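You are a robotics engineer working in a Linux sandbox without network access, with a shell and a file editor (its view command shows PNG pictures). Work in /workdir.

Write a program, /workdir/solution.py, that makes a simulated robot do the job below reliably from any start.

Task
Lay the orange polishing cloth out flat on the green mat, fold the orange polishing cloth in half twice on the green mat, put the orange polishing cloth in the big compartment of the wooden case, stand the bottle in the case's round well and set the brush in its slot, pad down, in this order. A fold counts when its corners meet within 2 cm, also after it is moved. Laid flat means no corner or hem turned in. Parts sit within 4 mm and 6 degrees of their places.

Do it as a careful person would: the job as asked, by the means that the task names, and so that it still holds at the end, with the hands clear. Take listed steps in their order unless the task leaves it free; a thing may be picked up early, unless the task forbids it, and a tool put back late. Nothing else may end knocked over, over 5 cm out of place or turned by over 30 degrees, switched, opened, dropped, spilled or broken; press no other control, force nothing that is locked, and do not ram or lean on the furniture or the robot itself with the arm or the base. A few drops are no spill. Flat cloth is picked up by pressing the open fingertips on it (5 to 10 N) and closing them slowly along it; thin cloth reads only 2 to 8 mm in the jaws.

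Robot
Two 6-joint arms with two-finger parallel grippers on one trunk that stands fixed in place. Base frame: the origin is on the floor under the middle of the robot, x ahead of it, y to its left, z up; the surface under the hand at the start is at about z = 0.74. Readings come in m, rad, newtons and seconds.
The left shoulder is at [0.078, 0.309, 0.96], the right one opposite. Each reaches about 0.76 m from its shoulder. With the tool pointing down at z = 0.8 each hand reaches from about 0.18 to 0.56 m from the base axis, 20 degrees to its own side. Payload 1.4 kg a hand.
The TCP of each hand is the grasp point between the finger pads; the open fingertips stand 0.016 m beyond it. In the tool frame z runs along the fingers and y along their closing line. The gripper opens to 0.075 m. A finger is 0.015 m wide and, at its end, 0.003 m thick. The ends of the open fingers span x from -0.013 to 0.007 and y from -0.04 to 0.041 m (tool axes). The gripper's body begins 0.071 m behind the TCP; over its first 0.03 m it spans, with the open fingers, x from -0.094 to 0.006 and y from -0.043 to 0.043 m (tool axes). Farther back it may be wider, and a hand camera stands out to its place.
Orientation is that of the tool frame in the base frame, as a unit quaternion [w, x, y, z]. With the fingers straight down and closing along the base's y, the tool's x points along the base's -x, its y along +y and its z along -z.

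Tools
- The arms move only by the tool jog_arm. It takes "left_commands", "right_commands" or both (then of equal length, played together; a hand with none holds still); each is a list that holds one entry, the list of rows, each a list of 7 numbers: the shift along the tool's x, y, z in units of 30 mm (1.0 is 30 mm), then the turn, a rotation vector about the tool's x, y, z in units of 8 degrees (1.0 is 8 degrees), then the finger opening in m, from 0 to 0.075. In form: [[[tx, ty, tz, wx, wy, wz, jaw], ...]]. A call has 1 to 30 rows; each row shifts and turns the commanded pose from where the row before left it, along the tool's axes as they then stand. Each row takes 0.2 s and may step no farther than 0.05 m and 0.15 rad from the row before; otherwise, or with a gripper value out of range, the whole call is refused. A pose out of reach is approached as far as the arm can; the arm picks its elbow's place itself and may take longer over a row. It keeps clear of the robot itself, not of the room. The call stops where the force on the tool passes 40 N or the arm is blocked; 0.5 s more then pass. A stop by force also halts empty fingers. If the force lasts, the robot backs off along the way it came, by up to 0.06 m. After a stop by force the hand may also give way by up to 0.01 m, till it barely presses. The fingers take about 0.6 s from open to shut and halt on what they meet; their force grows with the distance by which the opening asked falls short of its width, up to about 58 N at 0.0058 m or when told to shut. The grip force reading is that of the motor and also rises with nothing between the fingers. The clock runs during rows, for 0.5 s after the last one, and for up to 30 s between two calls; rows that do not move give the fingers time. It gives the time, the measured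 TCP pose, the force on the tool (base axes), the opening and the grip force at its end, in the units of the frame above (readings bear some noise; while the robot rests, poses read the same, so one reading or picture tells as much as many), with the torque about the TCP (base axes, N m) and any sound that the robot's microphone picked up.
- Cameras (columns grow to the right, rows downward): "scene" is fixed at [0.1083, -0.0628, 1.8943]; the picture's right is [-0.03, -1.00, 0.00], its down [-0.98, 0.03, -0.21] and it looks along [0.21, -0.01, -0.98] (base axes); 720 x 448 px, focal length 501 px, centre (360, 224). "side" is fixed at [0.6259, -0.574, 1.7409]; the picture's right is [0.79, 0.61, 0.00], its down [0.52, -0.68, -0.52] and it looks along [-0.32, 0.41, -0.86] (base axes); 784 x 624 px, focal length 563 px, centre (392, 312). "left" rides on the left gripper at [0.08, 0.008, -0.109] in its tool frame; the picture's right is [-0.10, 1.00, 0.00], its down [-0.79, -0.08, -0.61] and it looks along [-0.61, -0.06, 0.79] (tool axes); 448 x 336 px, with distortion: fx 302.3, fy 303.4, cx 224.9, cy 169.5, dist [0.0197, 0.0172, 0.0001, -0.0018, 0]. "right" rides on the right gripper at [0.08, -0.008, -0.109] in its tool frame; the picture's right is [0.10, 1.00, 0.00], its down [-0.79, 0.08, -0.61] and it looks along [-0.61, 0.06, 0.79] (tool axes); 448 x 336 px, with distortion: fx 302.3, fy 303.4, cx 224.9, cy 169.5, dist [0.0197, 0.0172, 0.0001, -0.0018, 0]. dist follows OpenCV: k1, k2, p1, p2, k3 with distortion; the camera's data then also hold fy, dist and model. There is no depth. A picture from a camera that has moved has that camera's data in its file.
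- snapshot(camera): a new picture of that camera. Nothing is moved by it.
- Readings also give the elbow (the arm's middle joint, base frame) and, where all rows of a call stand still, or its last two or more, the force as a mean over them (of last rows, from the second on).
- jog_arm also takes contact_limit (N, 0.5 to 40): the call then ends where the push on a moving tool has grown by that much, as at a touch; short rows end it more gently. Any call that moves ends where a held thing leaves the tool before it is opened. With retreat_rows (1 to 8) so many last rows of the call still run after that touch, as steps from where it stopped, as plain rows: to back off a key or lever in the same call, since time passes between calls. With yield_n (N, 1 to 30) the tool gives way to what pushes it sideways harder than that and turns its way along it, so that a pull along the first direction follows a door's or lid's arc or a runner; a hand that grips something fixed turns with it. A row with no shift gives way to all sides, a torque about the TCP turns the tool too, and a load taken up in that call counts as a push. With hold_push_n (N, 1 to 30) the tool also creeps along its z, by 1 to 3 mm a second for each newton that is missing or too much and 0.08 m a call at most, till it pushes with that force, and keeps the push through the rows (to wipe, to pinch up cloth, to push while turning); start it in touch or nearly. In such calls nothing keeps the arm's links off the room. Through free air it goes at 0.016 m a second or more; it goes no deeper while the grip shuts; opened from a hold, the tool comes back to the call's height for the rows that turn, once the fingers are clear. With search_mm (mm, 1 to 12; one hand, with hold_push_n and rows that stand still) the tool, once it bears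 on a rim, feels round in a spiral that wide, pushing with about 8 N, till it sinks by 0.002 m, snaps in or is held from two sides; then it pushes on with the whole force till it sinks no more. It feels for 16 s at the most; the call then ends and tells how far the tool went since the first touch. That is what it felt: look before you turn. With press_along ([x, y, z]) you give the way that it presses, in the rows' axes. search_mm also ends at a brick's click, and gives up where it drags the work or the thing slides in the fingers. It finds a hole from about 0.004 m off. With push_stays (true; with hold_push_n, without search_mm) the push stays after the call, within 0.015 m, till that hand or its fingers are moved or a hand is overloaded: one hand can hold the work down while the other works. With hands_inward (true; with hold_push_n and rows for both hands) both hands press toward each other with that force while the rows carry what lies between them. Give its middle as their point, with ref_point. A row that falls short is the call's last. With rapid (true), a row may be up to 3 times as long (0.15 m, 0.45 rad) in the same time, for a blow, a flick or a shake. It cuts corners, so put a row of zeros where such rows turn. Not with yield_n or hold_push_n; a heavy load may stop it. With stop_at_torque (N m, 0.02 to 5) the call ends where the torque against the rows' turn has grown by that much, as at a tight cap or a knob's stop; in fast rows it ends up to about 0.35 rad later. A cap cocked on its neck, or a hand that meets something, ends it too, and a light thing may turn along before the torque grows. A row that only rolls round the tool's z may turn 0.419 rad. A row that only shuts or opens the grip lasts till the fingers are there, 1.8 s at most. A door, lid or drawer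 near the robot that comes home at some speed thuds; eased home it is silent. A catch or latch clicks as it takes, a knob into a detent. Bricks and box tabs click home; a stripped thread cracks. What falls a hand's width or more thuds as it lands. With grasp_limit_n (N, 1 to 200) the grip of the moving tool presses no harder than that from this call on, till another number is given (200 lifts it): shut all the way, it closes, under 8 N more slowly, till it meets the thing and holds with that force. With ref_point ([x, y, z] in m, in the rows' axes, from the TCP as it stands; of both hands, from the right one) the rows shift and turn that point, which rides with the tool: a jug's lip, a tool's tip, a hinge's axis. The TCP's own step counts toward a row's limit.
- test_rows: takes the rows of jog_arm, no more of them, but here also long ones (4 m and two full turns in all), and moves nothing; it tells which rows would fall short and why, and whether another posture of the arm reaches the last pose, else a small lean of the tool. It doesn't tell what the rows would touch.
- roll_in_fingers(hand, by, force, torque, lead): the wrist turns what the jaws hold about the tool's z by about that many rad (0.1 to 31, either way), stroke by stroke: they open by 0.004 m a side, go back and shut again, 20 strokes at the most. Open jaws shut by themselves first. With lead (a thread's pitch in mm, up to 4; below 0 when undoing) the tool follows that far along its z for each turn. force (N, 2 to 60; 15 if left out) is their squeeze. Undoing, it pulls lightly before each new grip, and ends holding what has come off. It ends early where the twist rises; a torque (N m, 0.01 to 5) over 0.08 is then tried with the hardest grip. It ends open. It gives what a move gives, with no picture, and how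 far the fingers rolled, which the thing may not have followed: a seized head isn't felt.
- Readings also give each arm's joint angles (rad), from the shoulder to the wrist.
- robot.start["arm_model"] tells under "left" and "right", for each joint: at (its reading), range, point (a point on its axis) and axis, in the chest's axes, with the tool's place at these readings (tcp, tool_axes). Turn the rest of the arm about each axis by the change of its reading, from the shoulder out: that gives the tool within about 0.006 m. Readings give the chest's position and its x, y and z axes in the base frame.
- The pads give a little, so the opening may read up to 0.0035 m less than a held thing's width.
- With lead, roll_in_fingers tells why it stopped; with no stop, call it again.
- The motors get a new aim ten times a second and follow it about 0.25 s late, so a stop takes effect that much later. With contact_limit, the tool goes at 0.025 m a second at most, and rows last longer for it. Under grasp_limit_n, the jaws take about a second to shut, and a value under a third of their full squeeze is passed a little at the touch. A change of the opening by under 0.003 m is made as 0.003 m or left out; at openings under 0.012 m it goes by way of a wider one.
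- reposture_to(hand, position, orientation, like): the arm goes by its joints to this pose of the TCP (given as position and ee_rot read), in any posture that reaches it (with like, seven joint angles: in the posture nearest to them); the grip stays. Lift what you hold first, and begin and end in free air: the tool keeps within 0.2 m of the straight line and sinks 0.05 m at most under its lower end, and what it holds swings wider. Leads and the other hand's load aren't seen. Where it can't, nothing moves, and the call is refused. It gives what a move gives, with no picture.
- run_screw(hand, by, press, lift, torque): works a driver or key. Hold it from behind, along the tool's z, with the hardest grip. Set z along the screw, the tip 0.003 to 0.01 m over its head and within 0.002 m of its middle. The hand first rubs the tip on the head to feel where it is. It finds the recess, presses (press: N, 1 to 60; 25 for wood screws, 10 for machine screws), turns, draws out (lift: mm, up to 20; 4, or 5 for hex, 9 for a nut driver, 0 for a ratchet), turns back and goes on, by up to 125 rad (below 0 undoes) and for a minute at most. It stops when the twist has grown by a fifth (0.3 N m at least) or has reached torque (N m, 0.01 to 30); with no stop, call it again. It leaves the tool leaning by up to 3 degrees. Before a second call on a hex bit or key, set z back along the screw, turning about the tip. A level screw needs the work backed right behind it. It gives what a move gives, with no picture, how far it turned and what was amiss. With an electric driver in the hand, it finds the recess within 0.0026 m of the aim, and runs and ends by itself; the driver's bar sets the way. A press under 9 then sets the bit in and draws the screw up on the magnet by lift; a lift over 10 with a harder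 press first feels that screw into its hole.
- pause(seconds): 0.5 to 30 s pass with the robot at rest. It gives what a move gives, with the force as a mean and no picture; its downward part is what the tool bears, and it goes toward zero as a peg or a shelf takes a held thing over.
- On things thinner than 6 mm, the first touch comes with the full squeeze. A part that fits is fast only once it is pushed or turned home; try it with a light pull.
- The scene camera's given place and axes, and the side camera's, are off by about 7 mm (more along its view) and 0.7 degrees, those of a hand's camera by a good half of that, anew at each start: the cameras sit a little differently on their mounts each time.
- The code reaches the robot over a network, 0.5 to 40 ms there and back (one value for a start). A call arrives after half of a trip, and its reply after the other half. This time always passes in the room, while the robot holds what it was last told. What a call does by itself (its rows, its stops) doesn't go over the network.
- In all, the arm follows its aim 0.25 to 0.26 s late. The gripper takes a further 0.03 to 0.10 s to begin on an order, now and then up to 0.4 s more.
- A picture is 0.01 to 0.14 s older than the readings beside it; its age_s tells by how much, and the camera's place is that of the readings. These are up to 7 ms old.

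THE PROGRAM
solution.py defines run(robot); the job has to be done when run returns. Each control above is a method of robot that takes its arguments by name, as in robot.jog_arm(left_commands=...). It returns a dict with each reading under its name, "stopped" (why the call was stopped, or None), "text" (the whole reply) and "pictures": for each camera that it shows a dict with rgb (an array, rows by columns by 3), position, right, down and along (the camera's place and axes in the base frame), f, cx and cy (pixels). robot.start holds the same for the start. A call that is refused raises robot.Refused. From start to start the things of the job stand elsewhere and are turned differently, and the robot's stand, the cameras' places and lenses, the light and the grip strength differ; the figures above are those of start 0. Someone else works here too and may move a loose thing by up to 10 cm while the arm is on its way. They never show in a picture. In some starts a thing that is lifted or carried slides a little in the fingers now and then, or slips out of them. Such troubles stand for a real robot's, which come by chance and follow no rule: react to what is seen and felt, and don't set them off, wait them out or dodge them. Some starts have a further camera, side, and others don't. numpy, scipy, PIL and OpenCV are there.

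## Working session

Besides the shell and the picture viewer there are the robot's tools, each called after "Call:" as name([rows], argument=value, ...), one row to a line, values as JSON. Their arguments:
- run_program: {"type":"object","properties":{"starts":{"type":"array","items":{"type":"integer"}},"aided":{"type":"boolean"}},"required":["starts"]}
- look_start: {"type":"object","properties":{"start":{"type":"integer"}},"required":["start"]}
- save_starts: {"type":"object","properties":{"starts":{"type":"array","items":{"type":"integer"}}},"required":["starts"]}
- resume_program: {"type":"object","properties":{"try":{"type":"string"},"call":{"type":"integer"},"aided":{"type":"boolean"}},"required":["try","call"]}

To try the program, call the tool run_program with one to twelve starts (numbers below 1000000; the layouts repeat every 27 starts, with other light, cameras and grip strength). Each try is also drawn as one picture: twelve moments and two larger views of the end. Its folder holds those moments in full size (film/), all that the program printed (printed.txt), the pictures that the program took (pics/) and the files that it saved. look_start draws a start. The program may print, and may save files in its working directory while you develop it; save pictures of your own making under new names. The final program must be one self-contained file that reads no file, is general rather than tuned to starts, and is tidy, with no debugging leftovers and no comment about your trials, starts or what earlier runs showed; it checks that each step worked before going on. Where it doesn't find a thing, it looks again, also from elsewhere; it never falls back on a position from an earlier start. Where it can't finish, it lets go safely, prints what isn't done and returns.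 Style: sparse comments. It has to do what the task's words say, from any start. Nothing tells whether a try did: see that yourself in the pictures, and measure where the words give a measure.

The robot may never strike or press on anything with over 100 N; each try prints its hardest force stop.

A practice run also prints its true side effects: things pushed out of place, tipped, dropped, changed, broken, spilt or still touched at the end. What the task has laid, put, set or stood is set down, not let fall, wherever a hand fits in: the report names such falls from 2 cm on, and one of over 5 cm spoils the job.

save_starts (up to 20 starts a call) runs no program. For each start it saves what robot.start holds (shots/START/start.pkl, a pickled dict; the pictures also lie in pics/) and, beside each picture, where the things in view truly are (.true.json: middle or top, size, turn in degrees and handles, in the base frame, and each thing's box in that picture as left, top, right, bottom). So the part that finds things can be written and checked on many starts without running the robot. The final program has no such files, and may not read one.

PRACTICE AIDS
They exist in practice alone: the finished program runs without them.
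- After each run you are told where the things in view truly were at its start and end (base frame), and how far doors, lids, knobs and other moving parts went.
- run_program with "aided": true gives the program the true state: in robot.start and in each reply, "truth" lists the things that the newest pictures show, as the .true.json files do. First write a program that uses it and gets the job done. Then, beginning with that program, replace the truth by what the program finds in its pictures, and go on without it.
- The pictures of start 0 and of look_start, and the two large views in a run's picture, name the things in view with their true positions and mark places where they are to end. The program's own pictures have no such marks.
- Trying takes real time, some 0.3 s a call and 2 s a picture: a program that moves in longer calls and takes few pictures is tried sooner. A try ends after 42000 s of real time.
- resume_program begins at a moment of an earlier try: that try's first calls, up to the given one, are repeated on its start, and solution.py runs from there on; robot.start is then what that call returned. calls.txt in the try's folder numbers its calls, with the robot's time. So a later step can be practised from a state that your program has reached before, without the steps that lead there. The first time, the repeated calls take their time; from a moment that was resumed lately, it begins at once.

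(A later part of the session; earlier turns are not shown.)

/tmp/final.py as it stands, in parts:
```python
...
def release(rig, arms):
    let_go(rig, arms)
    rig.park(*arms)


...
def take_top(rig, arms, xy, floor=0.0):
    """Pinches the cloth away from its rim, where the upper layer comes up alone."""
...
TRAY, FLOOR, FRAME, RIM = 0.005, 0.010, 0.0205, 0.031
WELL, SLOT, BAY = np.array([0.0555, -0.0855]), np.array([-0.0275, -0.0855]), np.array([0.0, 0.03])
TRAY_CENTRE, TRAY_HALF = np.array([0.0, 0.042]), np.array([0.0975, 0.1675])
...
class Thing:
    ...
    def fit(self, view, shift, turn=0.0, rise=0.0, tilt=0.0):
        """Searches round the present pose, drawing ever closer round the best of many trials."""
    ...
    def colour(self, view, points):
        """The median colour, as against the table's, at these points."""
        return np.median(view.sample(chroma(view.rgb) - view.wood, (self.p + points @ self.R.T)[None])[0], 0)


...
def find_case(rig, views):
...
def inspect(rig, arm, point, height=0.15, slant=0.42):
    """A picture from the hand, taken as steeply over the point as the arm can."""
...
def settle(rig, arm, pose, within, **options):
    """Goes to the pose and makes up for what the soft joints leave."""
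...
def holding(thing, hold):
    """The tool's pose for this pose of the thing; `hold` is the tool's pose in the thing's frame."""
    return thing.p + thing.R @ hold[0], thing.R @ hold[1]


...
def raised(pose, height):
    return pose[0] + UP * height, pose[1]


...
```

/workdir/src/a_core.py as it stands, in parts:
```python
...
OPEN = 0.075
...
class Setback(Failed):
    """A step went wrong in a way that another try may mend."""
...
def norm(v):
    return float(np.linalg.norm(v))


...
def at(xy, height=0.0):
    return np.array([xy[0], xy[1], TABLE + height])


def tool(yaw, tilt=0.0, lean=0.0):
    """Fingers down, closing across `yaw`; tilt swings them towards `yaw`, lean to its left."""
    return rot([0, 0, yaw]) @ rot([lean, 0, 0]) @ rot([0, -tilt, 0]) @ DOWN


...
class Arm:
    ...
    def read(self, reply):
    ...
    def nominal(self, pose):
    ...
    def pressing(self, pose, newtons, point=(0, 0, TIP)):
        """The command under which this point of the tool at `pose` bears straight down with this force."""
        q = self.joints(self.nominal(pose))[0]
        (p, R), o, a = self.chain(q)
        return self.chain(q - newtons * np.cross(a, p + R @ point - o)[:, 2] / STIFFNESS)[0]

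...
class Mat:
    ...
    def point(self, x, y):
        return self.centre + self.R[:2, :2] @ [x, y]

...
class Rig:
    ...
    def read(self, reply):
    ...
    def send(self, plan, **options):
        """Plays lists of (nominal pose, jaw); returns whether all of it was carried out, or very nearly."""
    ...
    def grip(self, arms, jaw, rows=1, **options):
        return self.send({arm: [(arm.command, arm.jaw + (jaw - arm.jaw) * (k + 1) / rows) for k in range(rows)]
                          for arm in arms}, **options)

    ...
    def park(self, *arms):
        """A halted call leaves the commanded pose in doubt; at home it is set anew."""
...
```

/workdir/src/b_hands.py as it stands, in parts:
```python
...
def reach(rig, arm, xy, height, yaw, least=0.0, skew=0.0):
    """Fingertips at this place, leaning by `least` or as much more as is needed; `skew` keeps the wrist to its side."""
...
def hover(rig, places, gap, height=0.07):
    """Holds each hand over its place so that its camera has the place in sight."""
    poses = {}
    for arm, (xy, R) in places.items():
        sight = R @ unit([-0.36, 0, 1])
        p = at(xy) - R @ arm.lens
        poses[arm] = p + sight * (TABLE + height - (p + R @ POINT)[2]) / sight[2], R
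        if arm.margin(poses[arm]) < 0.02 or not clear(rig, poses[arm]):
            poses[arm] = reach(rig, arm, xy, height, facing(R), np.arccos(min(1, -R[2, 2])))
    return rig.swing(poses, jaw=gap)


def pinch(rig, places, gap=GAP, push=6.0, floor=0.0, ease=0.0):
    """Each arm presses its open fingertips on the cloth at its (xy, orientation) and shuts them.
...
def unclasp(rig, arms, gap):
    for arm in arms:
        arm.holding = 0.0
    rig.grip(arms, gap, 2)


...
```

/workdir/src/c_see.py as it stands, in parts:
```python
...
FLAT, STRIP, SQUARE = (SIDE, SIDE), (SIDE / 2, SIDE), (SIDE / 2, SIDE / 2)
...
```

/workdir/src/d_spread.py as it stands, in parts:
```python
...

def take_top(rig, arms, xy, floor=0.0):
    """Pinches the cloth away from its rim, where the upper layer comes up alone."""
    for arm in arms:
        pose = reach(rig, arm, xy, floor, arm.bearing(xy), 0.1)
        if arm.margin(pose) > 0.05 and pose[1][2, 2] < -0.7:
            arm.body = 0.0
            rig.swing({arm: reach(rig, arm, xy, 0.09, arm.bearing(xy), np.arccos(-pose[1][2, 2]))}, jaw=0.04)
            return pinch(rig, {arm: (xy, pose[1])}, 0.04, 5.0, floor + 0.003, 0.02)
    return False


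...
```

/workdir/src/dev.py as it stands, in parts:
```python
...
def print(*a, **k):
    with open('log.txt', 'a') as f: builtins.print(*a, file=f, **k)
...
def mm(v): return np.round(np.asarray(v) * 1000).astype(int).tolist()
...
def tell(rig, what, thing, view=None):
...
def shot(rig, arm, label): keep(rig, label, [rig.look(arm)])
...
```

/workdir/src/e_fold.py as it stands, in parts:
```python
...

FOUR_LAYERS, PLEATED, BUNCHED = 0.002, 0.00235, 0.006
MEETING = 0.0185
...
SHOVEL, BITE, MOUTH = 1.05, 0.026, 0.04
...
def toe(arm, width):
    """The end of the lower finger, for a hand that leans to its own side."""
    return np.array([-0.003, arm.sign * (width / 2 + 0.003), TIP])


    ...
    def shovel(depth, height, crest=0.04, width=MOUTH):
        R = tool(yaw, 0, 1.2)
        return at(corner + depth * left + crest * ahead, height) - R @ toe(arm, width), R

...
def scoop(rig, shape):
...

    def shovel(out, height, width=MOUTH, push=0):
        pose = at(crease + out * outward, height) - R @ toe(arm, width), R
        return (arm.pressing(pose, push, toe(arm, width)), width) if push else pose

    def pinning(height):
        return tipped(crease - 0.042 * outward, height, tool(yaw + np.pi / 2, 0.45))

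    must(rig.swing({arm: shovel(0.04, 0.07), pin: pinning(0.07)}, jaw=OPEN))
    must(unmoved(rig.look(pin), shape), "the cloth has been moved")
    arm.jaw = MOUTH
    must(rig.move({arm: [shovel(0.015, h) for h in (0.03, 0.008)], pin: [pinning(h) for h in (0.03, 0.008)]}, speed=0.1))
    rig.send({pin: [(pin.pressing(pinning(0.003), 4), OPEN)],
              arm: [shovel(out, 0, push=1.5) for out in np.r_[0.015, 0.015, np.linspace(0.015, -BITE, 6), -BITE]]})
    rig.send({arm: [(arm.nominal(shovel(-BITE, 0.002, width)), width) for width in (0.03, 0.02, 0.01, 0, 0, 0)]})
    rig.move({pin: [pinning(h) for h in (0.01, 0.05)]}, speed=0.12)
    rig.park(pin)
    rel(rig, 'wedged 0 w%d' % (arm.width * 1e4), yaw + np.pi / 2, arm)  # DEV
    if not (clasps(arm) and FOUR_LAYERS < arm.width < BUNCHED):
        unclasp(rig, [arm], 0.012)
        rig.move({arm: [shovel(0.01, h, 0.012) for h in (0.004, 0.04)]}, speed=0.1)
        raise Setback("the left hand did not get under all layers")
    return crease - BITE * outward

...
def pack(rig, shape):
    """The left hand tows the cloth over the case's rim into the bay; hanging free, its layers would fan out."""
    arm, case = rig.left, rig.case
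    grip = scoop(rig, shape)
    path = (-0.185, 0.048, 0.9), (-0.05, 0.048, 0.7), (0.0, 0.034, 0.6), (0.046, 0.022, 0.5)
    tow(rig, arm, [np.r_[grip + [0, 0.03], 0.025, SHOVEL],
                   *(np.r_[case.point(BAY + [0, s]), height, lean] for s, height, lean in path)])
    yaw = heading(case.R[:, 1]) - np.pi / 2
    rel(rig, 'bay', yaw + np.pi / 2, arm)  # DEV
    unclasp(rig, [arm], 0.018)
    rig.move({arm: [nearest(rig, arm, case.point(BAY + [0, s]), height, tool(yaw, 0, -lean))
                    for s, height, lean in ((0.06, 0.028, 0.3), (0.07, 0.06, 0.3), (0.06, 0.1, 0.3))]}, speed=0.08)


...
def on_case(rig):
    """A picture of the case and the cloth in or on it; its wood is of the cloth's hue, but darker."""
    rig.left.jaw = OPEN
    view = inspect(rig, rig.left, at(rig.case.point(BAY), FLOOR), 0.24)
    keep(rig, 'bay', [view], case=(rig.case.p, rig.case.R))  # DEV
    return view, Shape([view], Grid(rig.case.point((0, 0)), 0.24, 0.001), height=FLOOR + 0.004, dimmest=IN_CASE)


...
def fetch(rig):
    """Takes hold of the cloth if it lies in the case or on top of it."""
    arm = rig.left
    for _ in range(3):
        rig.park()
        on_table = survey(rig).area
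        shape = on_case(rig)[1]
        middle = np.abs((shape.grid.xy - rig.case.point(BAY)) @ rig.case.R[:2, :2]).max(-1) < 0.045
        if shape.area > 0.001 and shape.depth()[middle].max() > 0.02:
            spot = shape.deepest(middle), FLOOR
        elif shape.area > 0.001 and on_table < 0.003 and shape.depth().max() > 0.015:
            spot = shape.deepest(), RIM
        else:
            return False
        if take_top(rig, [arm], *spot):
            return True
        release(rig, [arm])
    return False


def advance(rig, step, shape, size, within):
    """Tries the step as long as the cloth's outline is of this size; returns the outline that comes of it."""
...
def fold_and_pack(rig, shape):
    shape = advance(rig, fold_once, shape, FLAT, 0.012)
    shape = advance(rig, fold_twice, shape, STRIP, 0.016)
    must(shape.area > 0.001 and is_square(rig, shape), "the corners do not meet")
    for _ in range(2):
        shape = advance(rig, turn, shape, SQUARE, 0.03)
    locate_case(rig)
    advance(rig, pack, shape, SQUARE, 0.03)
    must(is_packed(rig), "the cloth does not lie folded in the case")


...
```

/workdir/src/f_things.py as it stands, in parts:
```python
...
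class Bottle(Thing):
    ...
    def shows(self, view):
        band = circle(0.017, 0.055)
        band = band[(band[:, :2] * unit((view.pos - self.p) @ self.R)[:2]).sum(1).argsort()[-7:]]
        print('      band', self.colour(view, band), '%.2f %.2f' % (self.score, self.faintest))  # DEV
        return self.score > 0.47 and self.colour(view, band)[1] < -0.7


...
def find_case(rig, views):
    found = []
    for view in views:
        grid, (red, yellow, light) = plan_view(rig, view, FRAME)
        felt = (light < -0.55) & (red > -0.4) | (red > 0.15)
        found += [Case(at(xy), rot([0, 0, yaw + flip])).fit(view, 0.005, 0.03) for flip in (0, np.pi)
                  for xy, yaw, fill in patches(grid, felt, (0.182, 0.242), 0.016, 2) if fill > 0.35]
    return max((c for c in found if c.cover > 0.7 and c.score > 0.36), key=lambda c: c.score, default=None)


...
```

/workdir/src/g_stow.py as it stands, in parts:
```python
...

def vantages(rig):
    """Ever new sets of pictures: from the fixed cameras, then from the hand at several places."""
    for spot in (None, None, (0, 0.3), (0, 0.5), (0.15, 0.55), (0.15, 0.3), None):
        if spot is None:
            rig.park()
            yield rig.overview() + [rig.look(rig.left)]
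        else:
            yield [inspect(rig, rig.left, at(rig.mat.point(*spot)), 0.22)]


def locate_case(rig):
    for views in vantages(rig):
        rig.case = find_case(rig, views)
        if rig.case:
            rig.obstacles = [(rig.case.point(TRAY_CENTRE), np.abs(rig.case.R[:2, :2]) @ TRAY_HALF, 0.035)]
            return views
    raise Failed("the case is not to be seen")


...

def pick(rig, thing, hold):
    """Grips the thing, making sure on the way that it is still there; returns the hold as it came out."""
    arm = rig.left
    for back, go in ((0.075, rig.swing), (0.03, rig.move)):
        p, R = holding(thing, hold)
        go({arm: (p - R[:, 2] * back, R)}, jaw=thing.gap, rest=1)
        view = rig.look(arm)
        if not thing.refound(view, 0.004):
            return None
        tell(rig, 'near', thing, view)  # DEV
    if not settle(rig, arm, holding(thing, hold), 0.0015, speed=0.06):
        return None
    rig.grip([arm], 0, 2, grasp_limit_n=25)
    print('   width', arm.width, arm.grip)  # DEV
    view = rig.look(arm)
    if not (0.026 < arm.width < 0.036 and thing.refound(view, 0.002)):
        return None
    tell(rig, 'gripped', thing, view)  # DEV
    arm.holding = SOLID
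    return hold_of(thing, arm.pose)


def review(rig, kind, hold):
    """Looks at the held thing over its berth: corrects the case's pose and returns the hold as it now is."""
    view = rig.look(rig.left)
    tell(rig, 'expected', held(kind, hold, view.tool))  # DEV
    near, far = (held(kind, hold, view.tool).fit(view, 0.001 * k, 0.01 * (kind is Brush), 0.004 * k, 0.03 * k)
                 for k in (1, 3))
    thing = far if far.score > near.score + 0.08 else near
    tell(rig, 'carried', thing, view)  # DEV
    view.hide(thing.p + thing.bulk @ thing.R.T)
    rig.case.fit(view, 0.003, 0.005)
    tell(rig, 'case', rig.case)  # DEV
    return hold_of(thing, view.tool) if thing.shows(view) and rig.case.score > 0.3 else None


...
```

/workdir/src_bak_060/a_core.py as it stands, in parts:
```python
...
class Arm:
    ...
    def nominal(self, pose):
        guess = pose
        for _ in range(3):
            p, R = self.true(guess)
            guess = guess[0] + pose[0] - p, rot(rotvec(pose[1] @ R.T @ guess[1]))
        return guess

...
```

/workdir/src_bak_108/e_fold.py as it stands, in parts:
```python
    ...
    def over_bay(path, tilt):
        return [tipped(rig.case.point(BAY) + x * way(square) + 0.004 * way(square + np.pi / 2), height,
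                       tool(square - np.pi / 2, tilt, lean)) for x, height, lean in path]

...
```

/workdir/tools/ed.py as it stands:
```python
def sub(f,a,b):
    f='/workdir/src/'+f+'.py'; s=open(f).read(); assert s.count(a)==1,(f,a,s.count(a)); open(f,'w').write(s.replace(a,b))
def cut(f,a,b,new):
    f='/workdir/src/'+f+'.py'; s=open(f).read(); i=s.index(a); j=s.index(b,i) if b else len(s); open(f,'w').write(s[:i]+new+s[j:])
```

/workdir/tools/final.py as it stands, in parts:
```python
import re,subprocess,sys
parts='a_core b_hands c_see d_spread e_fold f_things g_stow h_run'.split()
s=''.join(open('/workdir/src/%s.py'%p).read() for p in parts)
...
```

```bash
cd /workdir; sed -n '/    def fits/,/^$/p; /    def misfit(self, size/,/^$/p' src/c_see.py; grep -n "astray" src/a_core.py src/b_hands.py; sed -n '/    def swing/,/^$/p; /    def park/,/^$/p; /    def grip/,/^$/p' src/a_core.py; python3 - <<'E'
exec(open('tools/ed.py').read())
sub('e_fold','FOUR_LAYERS, PLEATED, BUNCHED = 0.002,','FOUR_LAYERS, PLEATED, BUNCHED = 0.00278,')
sub('e_fold','''    rig.send({pin: [(pin.pressing(pinning(0.003), 4), OPEN)],
              arm: [shovel(out, 0, push=1.5) for out in np.r_[0.015, 0.015, np.linspace(0.015, -BITE, 6), -BITE]]})
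    rig.send({arm: [(arm.nominal(shovel(-BITE, 0.002, width)), width) for width in (0.03, 0.02, 0.01, 0, 0, 0)]})
''','''    rig.send({pin: [(pin.pressing(pinning(0.003), 4), OPEN)], arm: [shovel(0.015, 0, push=1.5)] * 2})
    bite(0.015)
    for _ in range(2):
        print('   bitten', mm(arm.width * 10)); shot(rig, arm, 'bitten')  # DEV
        if not FOUR_LAYERS < arm.width < BUNCHED:
            # The finger has pushed the crease ahead of it: draw that back and slide in anew.
            rig.send({arm: [gripping(-0.016, 0), *(gripping(-0.008, width) for width in (0, 0, 0, 0.01, 0.02, 0.03, MOUTH))]})
            bite(-0.008)
''')
sub('e_fold','''    def shovel(out, height, width=MOUTH, push=0):
        pose = at(crease + out * outward, height) - R @ toe(arm, width), R
        return (arm.pressing(pose, push, toe(arm, width)), width) if push else pose
''','''    def shovel(out, height, width=MOUTH):
        return at(crease + out * outward, height) - R @ toe(arm, width), R

    def sliding(out):
        return arm.pressing(shovel(out, 0), 1.5, toe(arm, MOUTH)), MOUTH

    def gripping(out, width):
        return arm.nominal(shovel(out, 0.002, width)), width

    def bite(start):
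        rig.send({arm: [sliding(out) for out in np.r_[np.linspace(start, -BITE, 6), -BITE]]})
        rig.send({arm: [gripping(-BITE, width) for width in (0.03, 0.02, 0.01, 0, 0, 0)]})
''')
sub('e_fold','[shovel(0.015, 0, push=1.5)] * 2','[sliding(0.015)] * 2')
sub('e_fold','case.point(BAY + [0, s]), height, lean] for','case.point(BAY + [-0.008, s]), height, lean] for')
sub('e_fold','case.point(BAY + [0, s]), height, tool(','case.point(BAY + [-0.008, s]), height, tool(')
sub('e_fold','''    for _ in range(3):
        rig.park()
        on_table''','''    for vigour in range(3):
        rig.park()
        on_table''')
sub('e_fold','''        if take_top(rig, [arm], *spot):
            return True
        release(rig, [arm])
    return False''','''        if take_top(rig, [arm], *spot, vigour):
            return True
        print('   fetch missed', vigour, mm(arm.width * 10))  # DEV
        release(rig, [arm])
    raise Setback("the left hand did not get hold of the cloth")''')
sub('e_fold','shape = advance(rig, fold_once, shape, FLAT, 0.012)','shape = advance(rig, fold_once, shape, FLAT, 0.012 + rig.curl)')
sub('d_spread','def take_top(rig, arms, xy, floor=0.0):','def take_top(rig, arms, xy, floor=0.0, vigour=0):')
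sub('d_spread','''    for arm in arms:
        pose = reach(rig, arm, xy, floor,''','''    gap, push, ease = ((0.04, 5, 0.02), (0.05, 8, 0), (0.06, 11, 0))[vigour]
    for arm in arms:
        pose = reach(rig, arm, xy, floor,''')
sub('d_spread','''jaw=0.04)
            return pinch(rig, {arm: (xy, pose[1])}, 0.04, 5.0, floor + 0.003, 0.02)''','''jaw=gap)
            return pinch(rig, {arm: (xy, pose[1])}, gap, push, floor + 0.003, ease)''')
sub('f_things','return self.score > 0.47 and self.colour(view, band)[1] < -0.7','return self.score > 0.47 and self.colour(view, band)[1] < (-0.4 if self.faintest > 0.27 else -0.7)')
sub('f_things','''    return max((c for c in found if c.cover > 0.7 and c.score > 0.36), key=lambda c: c.score, default=None)''','''    found = [c for c in found if c.cover > 0.7 and c.score > (0.27 if rig.case and c.R[0] @ rig.case.R[0] > 0.7 else 0.37)]
    return max(found, key=lambda c: c.score, default=None)''')
sub('g_stow','''        rig.case = find_case(rig, views)
        if rig.case:
            rig.obstacles = [(rig.case.point(TRAY_CENTRE), np.abs(rig.case.R[:2, :2]) @ TRAY_HALF, 0.035)]
            return views''','''        case = find_case(rig, views)
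        if case and case.fit(over_bay(rig, case), 0.007, 0.02).score > 0.31:
            tell(rig, 'located', case)  # DEV
            rig.case, rig.obstacles = case, [(case.point(TRAY_CENTRE), np.abs(case.R[:2, :2]) @ TRAY_HALF, 0.035)]
            rig.park()
            return views''')
sub('g_stow','''def vantages(rig):''','''def over_bay(rig, case):
    rig.left.jaw = OPEN
    return inspect(rig, rig.left, at(case.point(BAY), FLOOR), 0.24)


def vantages(rig):''')
sub('e_fold','''    rig.left.jaw = OPEN
    view = inspect(rig, rig.left, at(rig.case.point(BAY), FLOOR), 0.24)
''','''    view = over_bay(rig, rig.case)
''')
sub('g_stow','''    if not settle(rig, arm, holding(thing, hold), 0.0015, speed=0.06):
        return None
''','''    if not straddle(rig, arm, holding(thing, hold)):
        return None
''')
sub('g_stow','''def pick(rig, thing, hold):''','''def straddle(rig, arm, pose):
    """Lowers the fingers round the thing; where a wall is in their way, less open or less far."""
    if settle(rig, arm, pose, 0.0015, speed=0.06):
        return True
    if norm(arm.pose[0] - pose[0]) > 0.016 or not settle(rig, arm, raised(pose, 0.013), 0.0015, speed=0.06):
        return False
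    rig.grip([arm], 0.036, 2)
    return any(settle(rig, arm, raised(pose, rise), 0.0015, speed=0.06) for rise in (0, 0.009))


def pick(rig, thing, hold):''')
sub('g_stow','rig.case.score > 0.3 else None','rig.case.score > 0.27 else None')
E
```

```text
    def misfit(self, size, curl=0.0):
        """The pose of the rectangle of this size that fits best, and the outline's greatest distance from it.
        Corners that curl up look short, so they get this allowance."""
        centre, half = self.centre, np.array(size) / 2
        yaw = wrap(np.radians(cv2.minAreaRect(self.ring.astype(np.float32))[2]), np.pi / 2)
        for _ in range(4):
            axes = rot([0, 0, yaw])[:2, :2]
            local = (self.ring - centre) @ axes
            over = np.abs(local) - half
            out = axes.T[np.argmax(over, 1)] * np.sign(local[np.arange(len(local)), np.argmax(over, 1)])[:, None]
            step = np.linalg.lstsq(np.c_[out, cross(self.ring - centre, out)], over.max(1), rcond=None)[0]
            centre, yaw = centre + step[:2], yaw + step[2]
        blunt = [np.linalg.norm(local - half * key, axis=1).min() - self.grain for key in product((-1, 1), repeat=2)]
        stray = np.abs(over.max(1)) - curl * (over.min(1) > -0.03)
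        return centre, yaw, max(stray.max(), max(blunt) - curl)

    def fits(self, size, within):
        return self.area > 0.7 * size[0] * size[1] and self.misfit(size)[2] < within

src/a_core.py:183:        self.astray = False
src/a_core.py:522:                arm.astray = True
src/a_core.py:603:            for arm in (arm for arm in arms if arm.astray or norm(arm.reading[0] - arm.command[0]) > 0.015):
src/a_core.py:608:                    arm.astray = False
    def swing(self, goals, jaw=None, rest=1):
        """Like move, but through free air by the joints, so that no pose on the way is out of reach."""
        spans = {arm: (arm.joints(arm.command)[0], arm.joints(arm.nominal(pose))[0]) for arm, pose in goals.items()}
        count = 1
        for arm, (q0, q1) in spans.items():
            poses = [arm.chain(q0 + (q1 - q0) * t)[0] for t in np.linspace(0, 1, 9)]
            for (p0, R0), (p1, R1) in zip(poses, poses[1:]):
                count = max(count, int(np.ceil(8 * max(norm(p1 - p0) / 0.045, norm(rotvec(R0.T @ R1)) / 0.14))))
        plan = {arm: [] for arm in spans}
        for (arm, (q0, q1)), k in product(spans.items(), range(count + rest)):
            p, R = arm.chain(q0 + (np.clip(q1, LOW + 0.02, HIGH - 0.02) - q0) * min(k + 1, count) / count)[0]
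            lift = max(TABLE + 0.045 - p[2] - TIP * R[2, 2], 0)
            plan[arm].append(((p + lift * UP, R), arm.jaw if jaw is None else jaw))
        return self.send(plan)

    def grip(self, arms, jaw, rows=1, **options):
        return self.send({arm: [(arm.command, arm.jaw + (jaw - arm.jaw) * (k + 1) / rows) for k in range(rows)]
                          for arm in arms}, **options)

    def park(self, *arms):
        """A halted call leaves the commanded pose in doubt; at home it is set anew."""
        arms = arms or self.arms
        if self.swing({arm: self.home(arm) for arm in arms}):
            for arm in (arm for arm in arms if arm.astray or norm(arm.reading[0] - arm.command[0]) > 0.015):
                x, y, z, w = Rotation.from_matrix(arm.command[1]).as_quat()
                with suppress(self.robot.Refused):
                    self.read(self.robot.reposture_to(hand=arm.side, position=arm.command[0].tolist(),
                                                      orientation=[w, x, y, z], like=np.insert(arm.q, 2, 0).tolist()))
                    arm.astray = False
```

```bash
cd /workdir && ls src tools && wc -l src/*.py | tail -30 && python3 tools/final.py && wc solution.py && awk 'length>125' solution.py | head
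```

```text
src:
a_core.py
b_hands.py
c_see.py
d_spread.py
dev.py
e_fold.py
exp1.py
exp10.py
exp100.py
exp101.py
exp102.py
exp103.py
exp104.py
exp105.py
exp106.py
exp107.py
exp108.py
exp109.py
exp11.py
exp110.py
exp112.py
exp12.py
exp13.py
exp14.py
exp15.py
exp16.py
exp17.py
exp18.py
exp19.py
exp2.py
exp20.py
exp21.py
exp22.py
exp23.py
exp24.py
exp25.py
exp26.py
exp27.py
exp28.py
exp29.py
exp3.py
exp30.py
exp31.py
exp32.py
exp33.py
exp34.py
exp35.py
exp36.py
exp37.py
exp38.py
exp4.py
exp40.py
exp41.py
exp42.py
exp43.py
exp44.py
exp45.py
exp46.py
exp47.py
exp48.py
exp49.py
exp5.py
exp50.py
exp51.py
exp52.py
exp53.py
exp54.py
exp55.py
exp56.py
exp57.py
exp58.py
exp59.py
exp6.py
exp60.py
exp61.py
exp62.py
exp63.py
exp64.py
exp65.py
exp66.py
exp7.py
exp70.py
exp71.py
exp72.py
exp73.py
exp74.py
exp75.py
exp76.py
exp77.py
exp78.py
exp79.py
exp8.py
exp80.py
exp81.py
exp82.py
exp83.py
exp84.py
exp85.py
exp86.py
exp87.py
exp88.py
exp89.py
exp9.py
exp90.py
exp91.py
exp92.py
exp93.py
exp94.py
exp95.py
exp96.py
exp97.py
exp98.py
exp99.py
exp_cal.py
f_things.py
full.py
g_stow.py
h_run.py
k.py
kin0.py
old_fold.py
var.py
x_book.py
x_flip.py
x_single.py
x_smooth.py
x_trial.py
x_util.py

tools:
ALL
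both.sh
build.py
cal10.py
cal11.py
cal117.py
cal12.py
cal13.py
cal14.py
cal15.py
cal16.py
cal17.py
cal9.py
calfit.py
calfit2.py
calfit3.py
calfit4.py
caseortho.py
cl.py
coarse.py
col.py
colfit.py
crop.py
down.txt
drawshape.py
dry.py
dry0.py
dry10.py
dry11.py
dry12.py
dry13.py
dry14.py
dry15.py
dry16.py
dry17.py
dry18.py
dry19.py
dry2.py
dry20.py
dry21.py
dry22.py
dry23.py
dry3.py
dry4.py
dry8.py
dry9.py
ed.py
edges.py
f1.py
f10.py
f12.sh
f19.py
f2.py
f20.py
f21.py
f22.py
f23.py
f24.py
f25.py
f26.py
f27.py
f28.py
f29.py
f3.py
f30.py
f4.py
f5.py
f5.sh
f6.py
f7.py
f8.py
f9.py
final.py
fittest.py
flat.txt
fp.py
jaws.py
k1.py
k2.py
kp.py
last.sh
lg.sh
lib.py
lying.py
mid.py
near.py
off.py
ortho.py
ov.py
over.py
overview.py
poses.py
raw.py
ridge.txt
rl.sh
rounds.py
seq.py
shapefit.py
side.py
square.txt
story.py
strip.txt
sum.sh
t1.py
t10.py
t11.py
t12.py
t13.py
t14.py
t2.py
t20.py
t21.py
t22.py
t3.py
t4.py
t5.py
t6.py
t7.py
t8.py
t9.py
tent2.py
thingview.py
tile.py
tips.py
tips2.py
v.sh
v103.sh
v105.sh
v96.sh
vlib.py
zoom.py
zoom2.py
zoomf.py
zoomg.py
zoomh.py
zz.py
    13 src/exp87.py
    21 src/exp88.py
    36 src/exp89.py
    50 src/exp9.py
    20 src/exp90.py
    29 src/exp91.py
    20 src/exp92.py
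    21 src/exp93.py
     9 src/exp94.py
    11 src/exp95.py
     5 src/exp96.py
    28 src/exp97.py
    52 src/exp98.py
    21 src/exp99.py
    49 src/exp_cal.py
   196 src/f_things.py
     4 src/full.py
   255 src/g_stow.py
    33 src/h_run.py
    43 src/k.py
    45 src/kin0.py
   167 src/old_fold.py
     2 src/var.py
    61 src/x_book.py
    50 src/x_flip.py
    58 src/x_single.py
    32 src/x_smooth.py
    33 src/x_trial.py
    54 src/x_util.py
  6219 total
unused: []
   find_case {'yellow'}
   shows {'light'}
2376 lines; long: [1782] False
  2376  14537 110865 solution.py
            rig.send({arm: [gripping(-0.016, 0), *(gripping(-0.008, width) for width in (0, 0, 0, 0.01, 0.02, 0.03, MOUTH))]})
```

```bash
cd /workdir && diff -ru src_bak_266 src | grep -v '^Only' | head -400
```

```text
diff -ru src_bak_266/d_spread.py src/d_spread.py
--- src_bak_266/d_spread.py	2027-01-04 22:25:33.974395241 +0000
+++ src/d_spread.py	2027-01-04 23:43:02.258227150 +0000
@@ -222,14 +222,15 @@
     return False
 
 
-def take_top(rig, arms, xy, floor=0.0):
+def take_top(rig, arms, xy, floor=0.0, vigour=0):
     """Pinches the cloth away from its rim, where the upper layer comes up alone."""
+    gap, push, ease = ((0.04, 5, 0.02), (0.05, 8, 0), (0.06, 11, 0))[vigour]
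     for arm in arms:
         pose = reach(rig, arm, xy, floor, arm.bearing(xy), 0.1)
         if arm.margin(pose) > 0.05 and pose[1][2, 2] < -0.7:
             arm.body = 0.0
-            rig.swing({arm: reach(rig, arm, xy, 0.09, arm.bearing(xy), np.arccos(-pose[1][2, 2]))}, jaw=0.04)
-            return pinch(rig, {arm: (xy, pose[1])}, 0.04, 5.0, floor + 0.003, 0.02)
+            rig.swing({arm: reach(rig, arm, xy, 0.09, arm.bearing(xy), np.arccos(-pose[1][2, 2]))}, jaw=gap)
+            return pinch(rig, {arm: (xy, pose[1])}, gap, push, floor + 0.003, ease)
     return False
 
 
diff -ru src_bak_266/e_fold.py src/e_fold.py
--- src_bak_266/e_fold.py	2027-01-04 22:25:33.974611791 +0000
+++ src/e_fold.py	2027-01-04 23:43:02.258677351 +0000
@@ -2,8 +2,9 @@
 
 # ---------------------------------------------------------------- folding and packing the cloth
 
-FOUR_LAYERS, PLEATED, BUNCHED = 0.002, 0.00235, 0.006
-MEETING = 0.0195
+FOUR_LAYERS, PLEATED, BUNCHED = 0.00278, 0.00235, 0.006
+MEETING = 0.0185
+LOOSE = 0.006  # corners that still stand up from the folding look this much farther apart
 SHOVEL, BITE, MOUTH = 1.05, 0.026, 0.04
 BRINK = (-0.04, 0.07), (-0.015, 0.04), (0.03, 0.028)
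 ALONG = np.arange(0.031, 0.061, 0.001)
@@ -31,7 +32,7 @@
                                 for s in np.arange(0.05, 0.135, 0.001)] for t in np.arange(0, 0.025, 0.003)])
             spans.append(0.05 + 0.001 * np.median(view.sample(cloth_pixels(view)[0], points).sum(1)))
         keep(rig, 'tent', [view]); c = (own(rig)[:, :2] - grip) @ rot([0, 0, yaw])[:2, :2]; c = c[c[:, 0] < 0.1]; c = c[np.argsort(-c[:, 1])]; print('  [%d] tent' % rig.robot.n, arm.side[0], mm(spans[-2:]), 'true', mm(c[:, 1]), mm(c[:, 0]), 'w', mm(arm.width * 10))  # DEV
-    return np.ptp(spans) < 0.012
+    return np.ptp(spans) < 0.0145
 
 
 def take_middle(rig, shape):
@@ -190,7 +191,7 @@
         give_up()
     goal = hem_corner(survey(rig), centre, yaw, 1)
     bite = (first - corner + hem_corner(shape, centre, yaw, 1) - goal) @ left
-    last = goal + (first - corner) @ ahead * ahead - (bite + 0.0045) * left
+    last = goal + ((first - corner) @ ahead - 0.0015) * ahead - (bite + 0.005) * left
     print('  bite', mm(bite))  # DEV
     must(arc(range(1, 6)))
     view = rig.look(arm)
@@ -235,8 +236,8 @@
 
 
 def scoop(rig, shape):
-    """The right hand pins the folded cloth while a finger of the left one slides under its crease. Unlike a pinch,
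-    this takes all layers and does not shift them."""
+    """The right hand pins the folded cloth close to its crease while a finger of the left one slides under it.
+    Unlike a pinch, this takes all layers and does not shift them."""
     arm, pin = rig.arms
     centre, yaw, _ = shape.misfit(SQUARE)
     outward = way(yaw + np.pi / 2)
@@ -245,20 +246,34 @@
     R = next((R for R in tools if arm.margin((at(crease - BITE * outward) - R @ toe(arm, MOUTH), R)) > 0.08), None)
     must(R is not None, "the cloth is out of reach")
 
-    def shovel(out, height, width=MOUTH, push=0):
-        pose = at(crease + out * outward, height) - R @ toe(arm, width), R
-        return (arm.pressing(pose, push, toe(arm, width)), width) if push else pose
+    def shovel(out, height, width=MOUTH):
+        return at(crease + out * outward, height) - R @ toe(arm, width), R
+
+    def sliding(out):
+        return arm.pressing(shovel(out, 0), 1.5, toe(arm, MOUTH)), MOUTH
+
+    def gripping(out, width):
+        return arm.nominal(shovel(out, 0.002, width)), width
+
+    def bite(start):
+        rig.send({arm: [sliding(out) for out in np.r_[np.linspace(start, -BITE, 6), -BITE]]})
+        rig.send({arm: [gripping(-BITE, width) for width in (0.03, 0.02, 0.01, 0, 0, 0)]})
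 
     def pinning(height):
-        return tipped(crease - 0.085 * outward, height, tool(yaw + np.pi / 2, 0.45))
+        return tipped(crease - 0.042 * outward, height, tool(yaw + np.pi / 2, 0.45))
 
     must(rig.swing({arm: shovel(0.04, 0.07), pin: pinning(0.07)}, jaw=OPEN))
     must(unmoved(rig.look(pin), shape), "the cloth has been moved")
     arm.jaw = MOUTH
     must(rig.move({arm: [shovel(0.015, h) for h in (0.03, 0.008)], pin: [pinning(h) for h in (0.03, 0.008)]}, speed=0.1))
-    rig.send({pin: [(pin.pressing(pinning(0.003), 4), OPEN)],
-              arm: [shovel(out, 0, push=1.5) for out in np.r_[0.015, 0.015, np.linspace(0.015, -BITE, 6), -BITE]]})
-    rig.send({arm: [(arm.nominal(shovel(-BITE, 0.002, width)), width) for width in (0.03, 0.02, 0.01, 0, 0, 0)]})
+    rig.send({pin: [(pin.pressing(pinning(0.003), 4), OPEN)], arm: [sliding(0.015)] * 2})
+    bite(0.015)
+    for _ in range(2):
+        print('   bitten', mm(arm.width * 10)); shot(rig, arm, 'bitten')  # DEV
+        if not FOUR_LAYERS < arm.width < BUNCHED:
+            # The finger has pushed the crease ahead of it: draw that back and slide in anew.
+            rig.send({arm: [gripping(-0.016, 0), *(gripping(-0.008, width) for width in (0, 0, 0, 0.01, 0.02, 0.03, MOUTH))]})
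+            bite(-0.008)
     rig.move({pin: [pinning(h) for h in (0.01, 0.05)]}, speed=0.12)
     rig.park(pin)
     rel(rig, 'wedged 0 w%d' % (arm.width * 1e4), yaw + np.pi / 2, arm)  # DEV
@@ -286,19 +301,19 @@
     grip = scoop(rig, shape)
     path = (-0.185, 0.048, 0.9), (-0.05, 0.048, 0.7), (0.0, 0.034, 0.6), (0.046, 0.022, 0.5)
     tow(rig, arm, [np.r_[grip + [0, 0.03], 0.025, SHOVEL],
-                   *(np.r_[case.point(BAY + [0, s]), height, lean] for s, height, lean in path)])
+                   *(np.r_[case.point(BAY + [-0.008, s]), height, lean] for s, height, lean in path)])
     yaw = heading(case.R[:, 1]) - np.pi / 2
     rel(rig, 'bay', yaw + np.pi / 2, arm)  # DEV
     unclasp(rig, [arm], 0.018)
-    rig.move({arm: [nearest(rig, arm, case.point(BAY + [0, s]), height, tool(yaw, 0, -lean))
+    rig.move({arm: [nearest(rig, arm, case.point(BAY + [-0.008, s]), height, tool(yaw, 0, -lean))
                     for s, height, lean in ((0.06, 0.028, 0.3), (0.07, 0.06, 0.3), (0.06, 0.1, 0.3))]}, speed=0.08)
 
 
-def corners_meet(rig, arm, view, shape, key, floor, dimmest):
-    """Whether the twice folded cloth lies smooth, with its four corners together on the side that `key` points to."""
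+def corner_gap(rig, arm, view, shape, key, floor, dimmest):
+    """How far apart the twice folded cloth's corners lie, on the side that `key` points to; infinite if it is rumpled."""
     if shape.area > 0.001: print('   square', spreadof(rig), mm(shape.misfit(SQUARE)[2]))  # DEV
     if not shape.fits(SQUARE, 0.018) or has_flap(view, shape, floor + 0.004):
-        return False
+        return np.inf
     centre, yaw, _ = shape.misfit(SQUARE)
     axes = -rot([0, 0, yaw])[:2, :2] * key
     local = (shape.ring - centre) @ axes
@@ -309,7 +324,7 @@
         gaps.append(norm(ends[0] - ends[1]))
         keep(rig, 'gap', [view], corner=corner, axes=axes, floor=floor, dimmest=dimmest)  # DEV
     print('   [%d] gaps' % rig.robot.n, mm(gaps), 'true', spreadof(rig))  # DEV
-    return np.median(gaps) < MEETING
+    return np.median(gaps)
 
 
 def is_square(rig, shape):
@@ -317,13 +332,12 @@
     view = inspect(rig, rig.right, at(shape.centre), 0.21, 0.46)
     keep(rig, 'sq', [view])  # DEV
     shape = Shape([view], Grid(shape.centre, 0.2, 0.001), rig.obstacles, 0.004)
-    return corners_meet(rig, rig.right, view, shape, (-1, 1), 0.0, ON_MAT)
+    return corner_gap(rig, rig.right, view, shape, (-1, 1), 0.0, ON_MAT) < MEETING + LOOSE
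 
 
 def on_case(rig):
     """A picture of the case and the cloth in or on it; its wood is of the cloth's hue, but darker."""
-    rig.left.jaw = OPEN
-    view = inspect(rig, rig.left, at(rig.case.point(BAY), FLOOR), 0.24)
+    view = over_bay(rig, rig.case)
     keep(rig, 'bay', [view], case=(rig.case.p, rig.case.R))  # DEV
     return view, Shape([view], Grid(rig.case.point((0, 0)), 0.24, 0.001), height=FLOOR + 0.004, dimmest=IN_CASE)
 
@@ -335,13 +349,13 @@
 
 def is_packed(rig):
     view, shape = on_case(rig)
-    return in_bay(rig, shape) and corners_meet(rig, rig.left, view, shape, (1, -1), FLOOR, IN_CASE)
+    return in_bay(rig, shape) and corner_gap(rig, rig.left, view, shape, (1, -1), FLOOR, IN_CASE) < MEETING
 
 
 def fetch(rig):
     """Takes hold of the cloth if it lies in the case or on top of it."""
     arm = rig.left
-    for _ in range(3):
+    for vigour in range(3):
         rig.park()
         on_table = survey(rig).area
         shape = on_case(rig)[1]
@@ -352,10 +366,11 @@
             spot = shape.deepest(), RIM
         else:
             return False
-        if take_top(rig, [arm], *spot):
+        if take_top(rig, [arm], *spot, vigour):
             return True
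+        print('   fetch missed', vigour, mm(arm.width * 10))  # DEV
         release(rig, [arm])
-    return False
+    raise Setback("the left hand did not get hold of the cloth")
 
 
 def advance(rig, step, shape, size, within):
@@ -378,7 +393,7 @@
 
 
 def fold_and_pack(rig, shape):
-    shape = advance(rig, fold_once, shape, FLAT, 0.012)
+    shape = advance(rig, fold_once, shape, FLAT, 0.012 + rig.curl)
     shape = advance(rig, fold_twice, shape, STRIP, 0.016)
     must(shape.area > 0.001 and is_square(rig, shape), "the corners do not meet")
     for _ in range(2):
diff -ru src_bak_266/f_things.py src/f_things.py
--- src_bak_266/f_things.py	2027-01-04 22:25:33.974547611 +0000
+++ src/f_things.py	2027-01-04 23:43:02.258468210 +0000
@@ -125,7 +125,7 @@
         band = circle(0.017, 0.055)
         band = band[(band[:, :2] * unit((view.pos - self.p) @ self.R)[:2]).sum(1).argsort()[-7:]]
         print('      band', self.colour(view, band), '%.2f %.2f' % (self.score, self.faintest))  # DEV
-        return self.score > 0.47 and self.colour(view, band)[1] < -0.7
+        return self.score > 0.47 and self.colour(view, band)[1] < (-0.4 if self.faintest > 0.27 else -0.7)
 
 
 class Brush(Thing):
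@@ -177,7 +177,8 @@
         felt = (light < -0.55) & (red > -0.4) | (red > 0.15)
         found += [Case(at(xy), rot([0, 0, yaw + flip])).fit(view, 0.005, 0.03) for flip in (0, np.pi)
                   for xy, yaw, fill in patches(grid, felt, (0.182, 0.242), 0.016, 2) if fill > 0.35]
-    return max((c for c in found if c.cover > 0.7 and c.score > 0.36), key=lambda c: c.score, default=None)
+    found = [c for c in found if c.cover > 0.7 and c.score > (0.27 if rig.case and c.R[0] @ rig.case.R[0] > 0.7 else 0.37)]
+    return max(found, key=lambda c: c.score, default=None)
 
 
 def find_brush(rig, view):
diff -ru src_bak_266/full.py src/full.py
--- src_bak_266/full.py	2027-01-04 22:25:33.975189932 +0000
+++ src/full.py	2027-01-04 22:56:30.222920272 +0000
@@ -1,4 +1,4 @@
 def main(robot):
     global LIMIT
-    LIMIT = 1600
+    LIMIT = 1250
     real_run(Spy(robot))
diff -ru src_bak_266/g_stow.py src/g_stow.py
--- src_bak_266/g_stow.py	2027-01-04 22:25:33.974535051 +0000
+++ src/g_stow.py	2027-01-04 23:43:02.258837171 +0000
@@ -14,6 +14,11 @@
     return rig.look(arm)
 
 
+def over_bay(rig, case):
+    rig.left.jaw = OPEN
+    return inspect(rig, rig.left, at(case.point(BAY), FLOOR), 0.24)
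+
+
 def vantages(rig):
     """Ever new sets of pictures: from the fixed cameras, then from the hand at several places."""
     for spot in (None, None, (0, 0.3), (0, 0.5), (0.15, 0.55), (0.15, 0.3), None):
@@ -26,9 +31,11 @@
 
 def locate_case(rig):
     for views in vantages(rig):
-        rig.case = find_case(rig, views)
-        if rig.case:
-            rig.obstacles = [(rig.case.point(TRAY_CENTRE), np.abs(rig.case.R[:2, :2]) @ TRAY_HALF, 0.035)]
+        case = find_case(rig, views)
+        if case and case.fit(over_bay(rig, case), 0.007, 0.02).score > 0.31:
+            tell(rig, 'located', case)  # DEV
+            rig.case, rig.obstacles = case, [(case.point(TRAY_CENTRE), np.abs(case.R[:2, :2]) @ TRAY_HALF, 0.035)]
+            rig.park()
             return views
     raise Failed("the case is not to be seen")
 
@@ -120,6 +127,16 @@
     raise Failed("the %s is out of reach" % kind.name)
 
 
+def straddle(rig, arm, pose):
+    """Lowers the fingers round the thing; where a wall is in their way, less open or less far."""
+    if settle(rig, arm, pose, 0.0015, speed=0.06):
+        return True
+    if norm(arm.pose[0] - pose[0]) > 0.016 or not settle(rig, arm, raised(pose, 0.013), 0.0015, speed=0.06):
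+        return False
+    rig.grip([arm], 0.036, 2)
+    return any(settle(rig, arm, raised(pose, rise), 0.0015, speed=0.06) for rise in (0, 0.009))
+
+
 def pick(rig, thing, hold):
     """Grips the thing, making sure on the way that it is still there; returns the hold as it came out."""
     arm = rig.left
@@ -130,7 +147,7 @@
         if not thing.refound(view, 0.004):
             return None
         tell(rig, 'near', thing, view)  # DEV
-    if not settle(rig, arm, holding(thing, hold), 0.0015, speed=0.06):
+    if not straddle(rig, arm, holding(thing, hold)):
         return None
     rig.grip([arm], 0, 2, grasp_limit_n=25)
     print('   width', arm.width, arm.grip)  # DEV
@@ -153,7 +170,7 @@
     view.hide(thing.p + thing.bulk @ thing.R.T)
     rig.case.fit(view, 0.003, 0.005)
     tell(rig, 'case', rig.case)  # DEV
-    return hold_of(thing, view.tool) if thing.shows(view) and rig.case.score > 0.3 else None
+    return hold_of(thing, view.tool) if thing.shows(view) and rig.case.score > 0.27 else None
 
 
 def leaning(goal, shift, height, roll, pitch):
```

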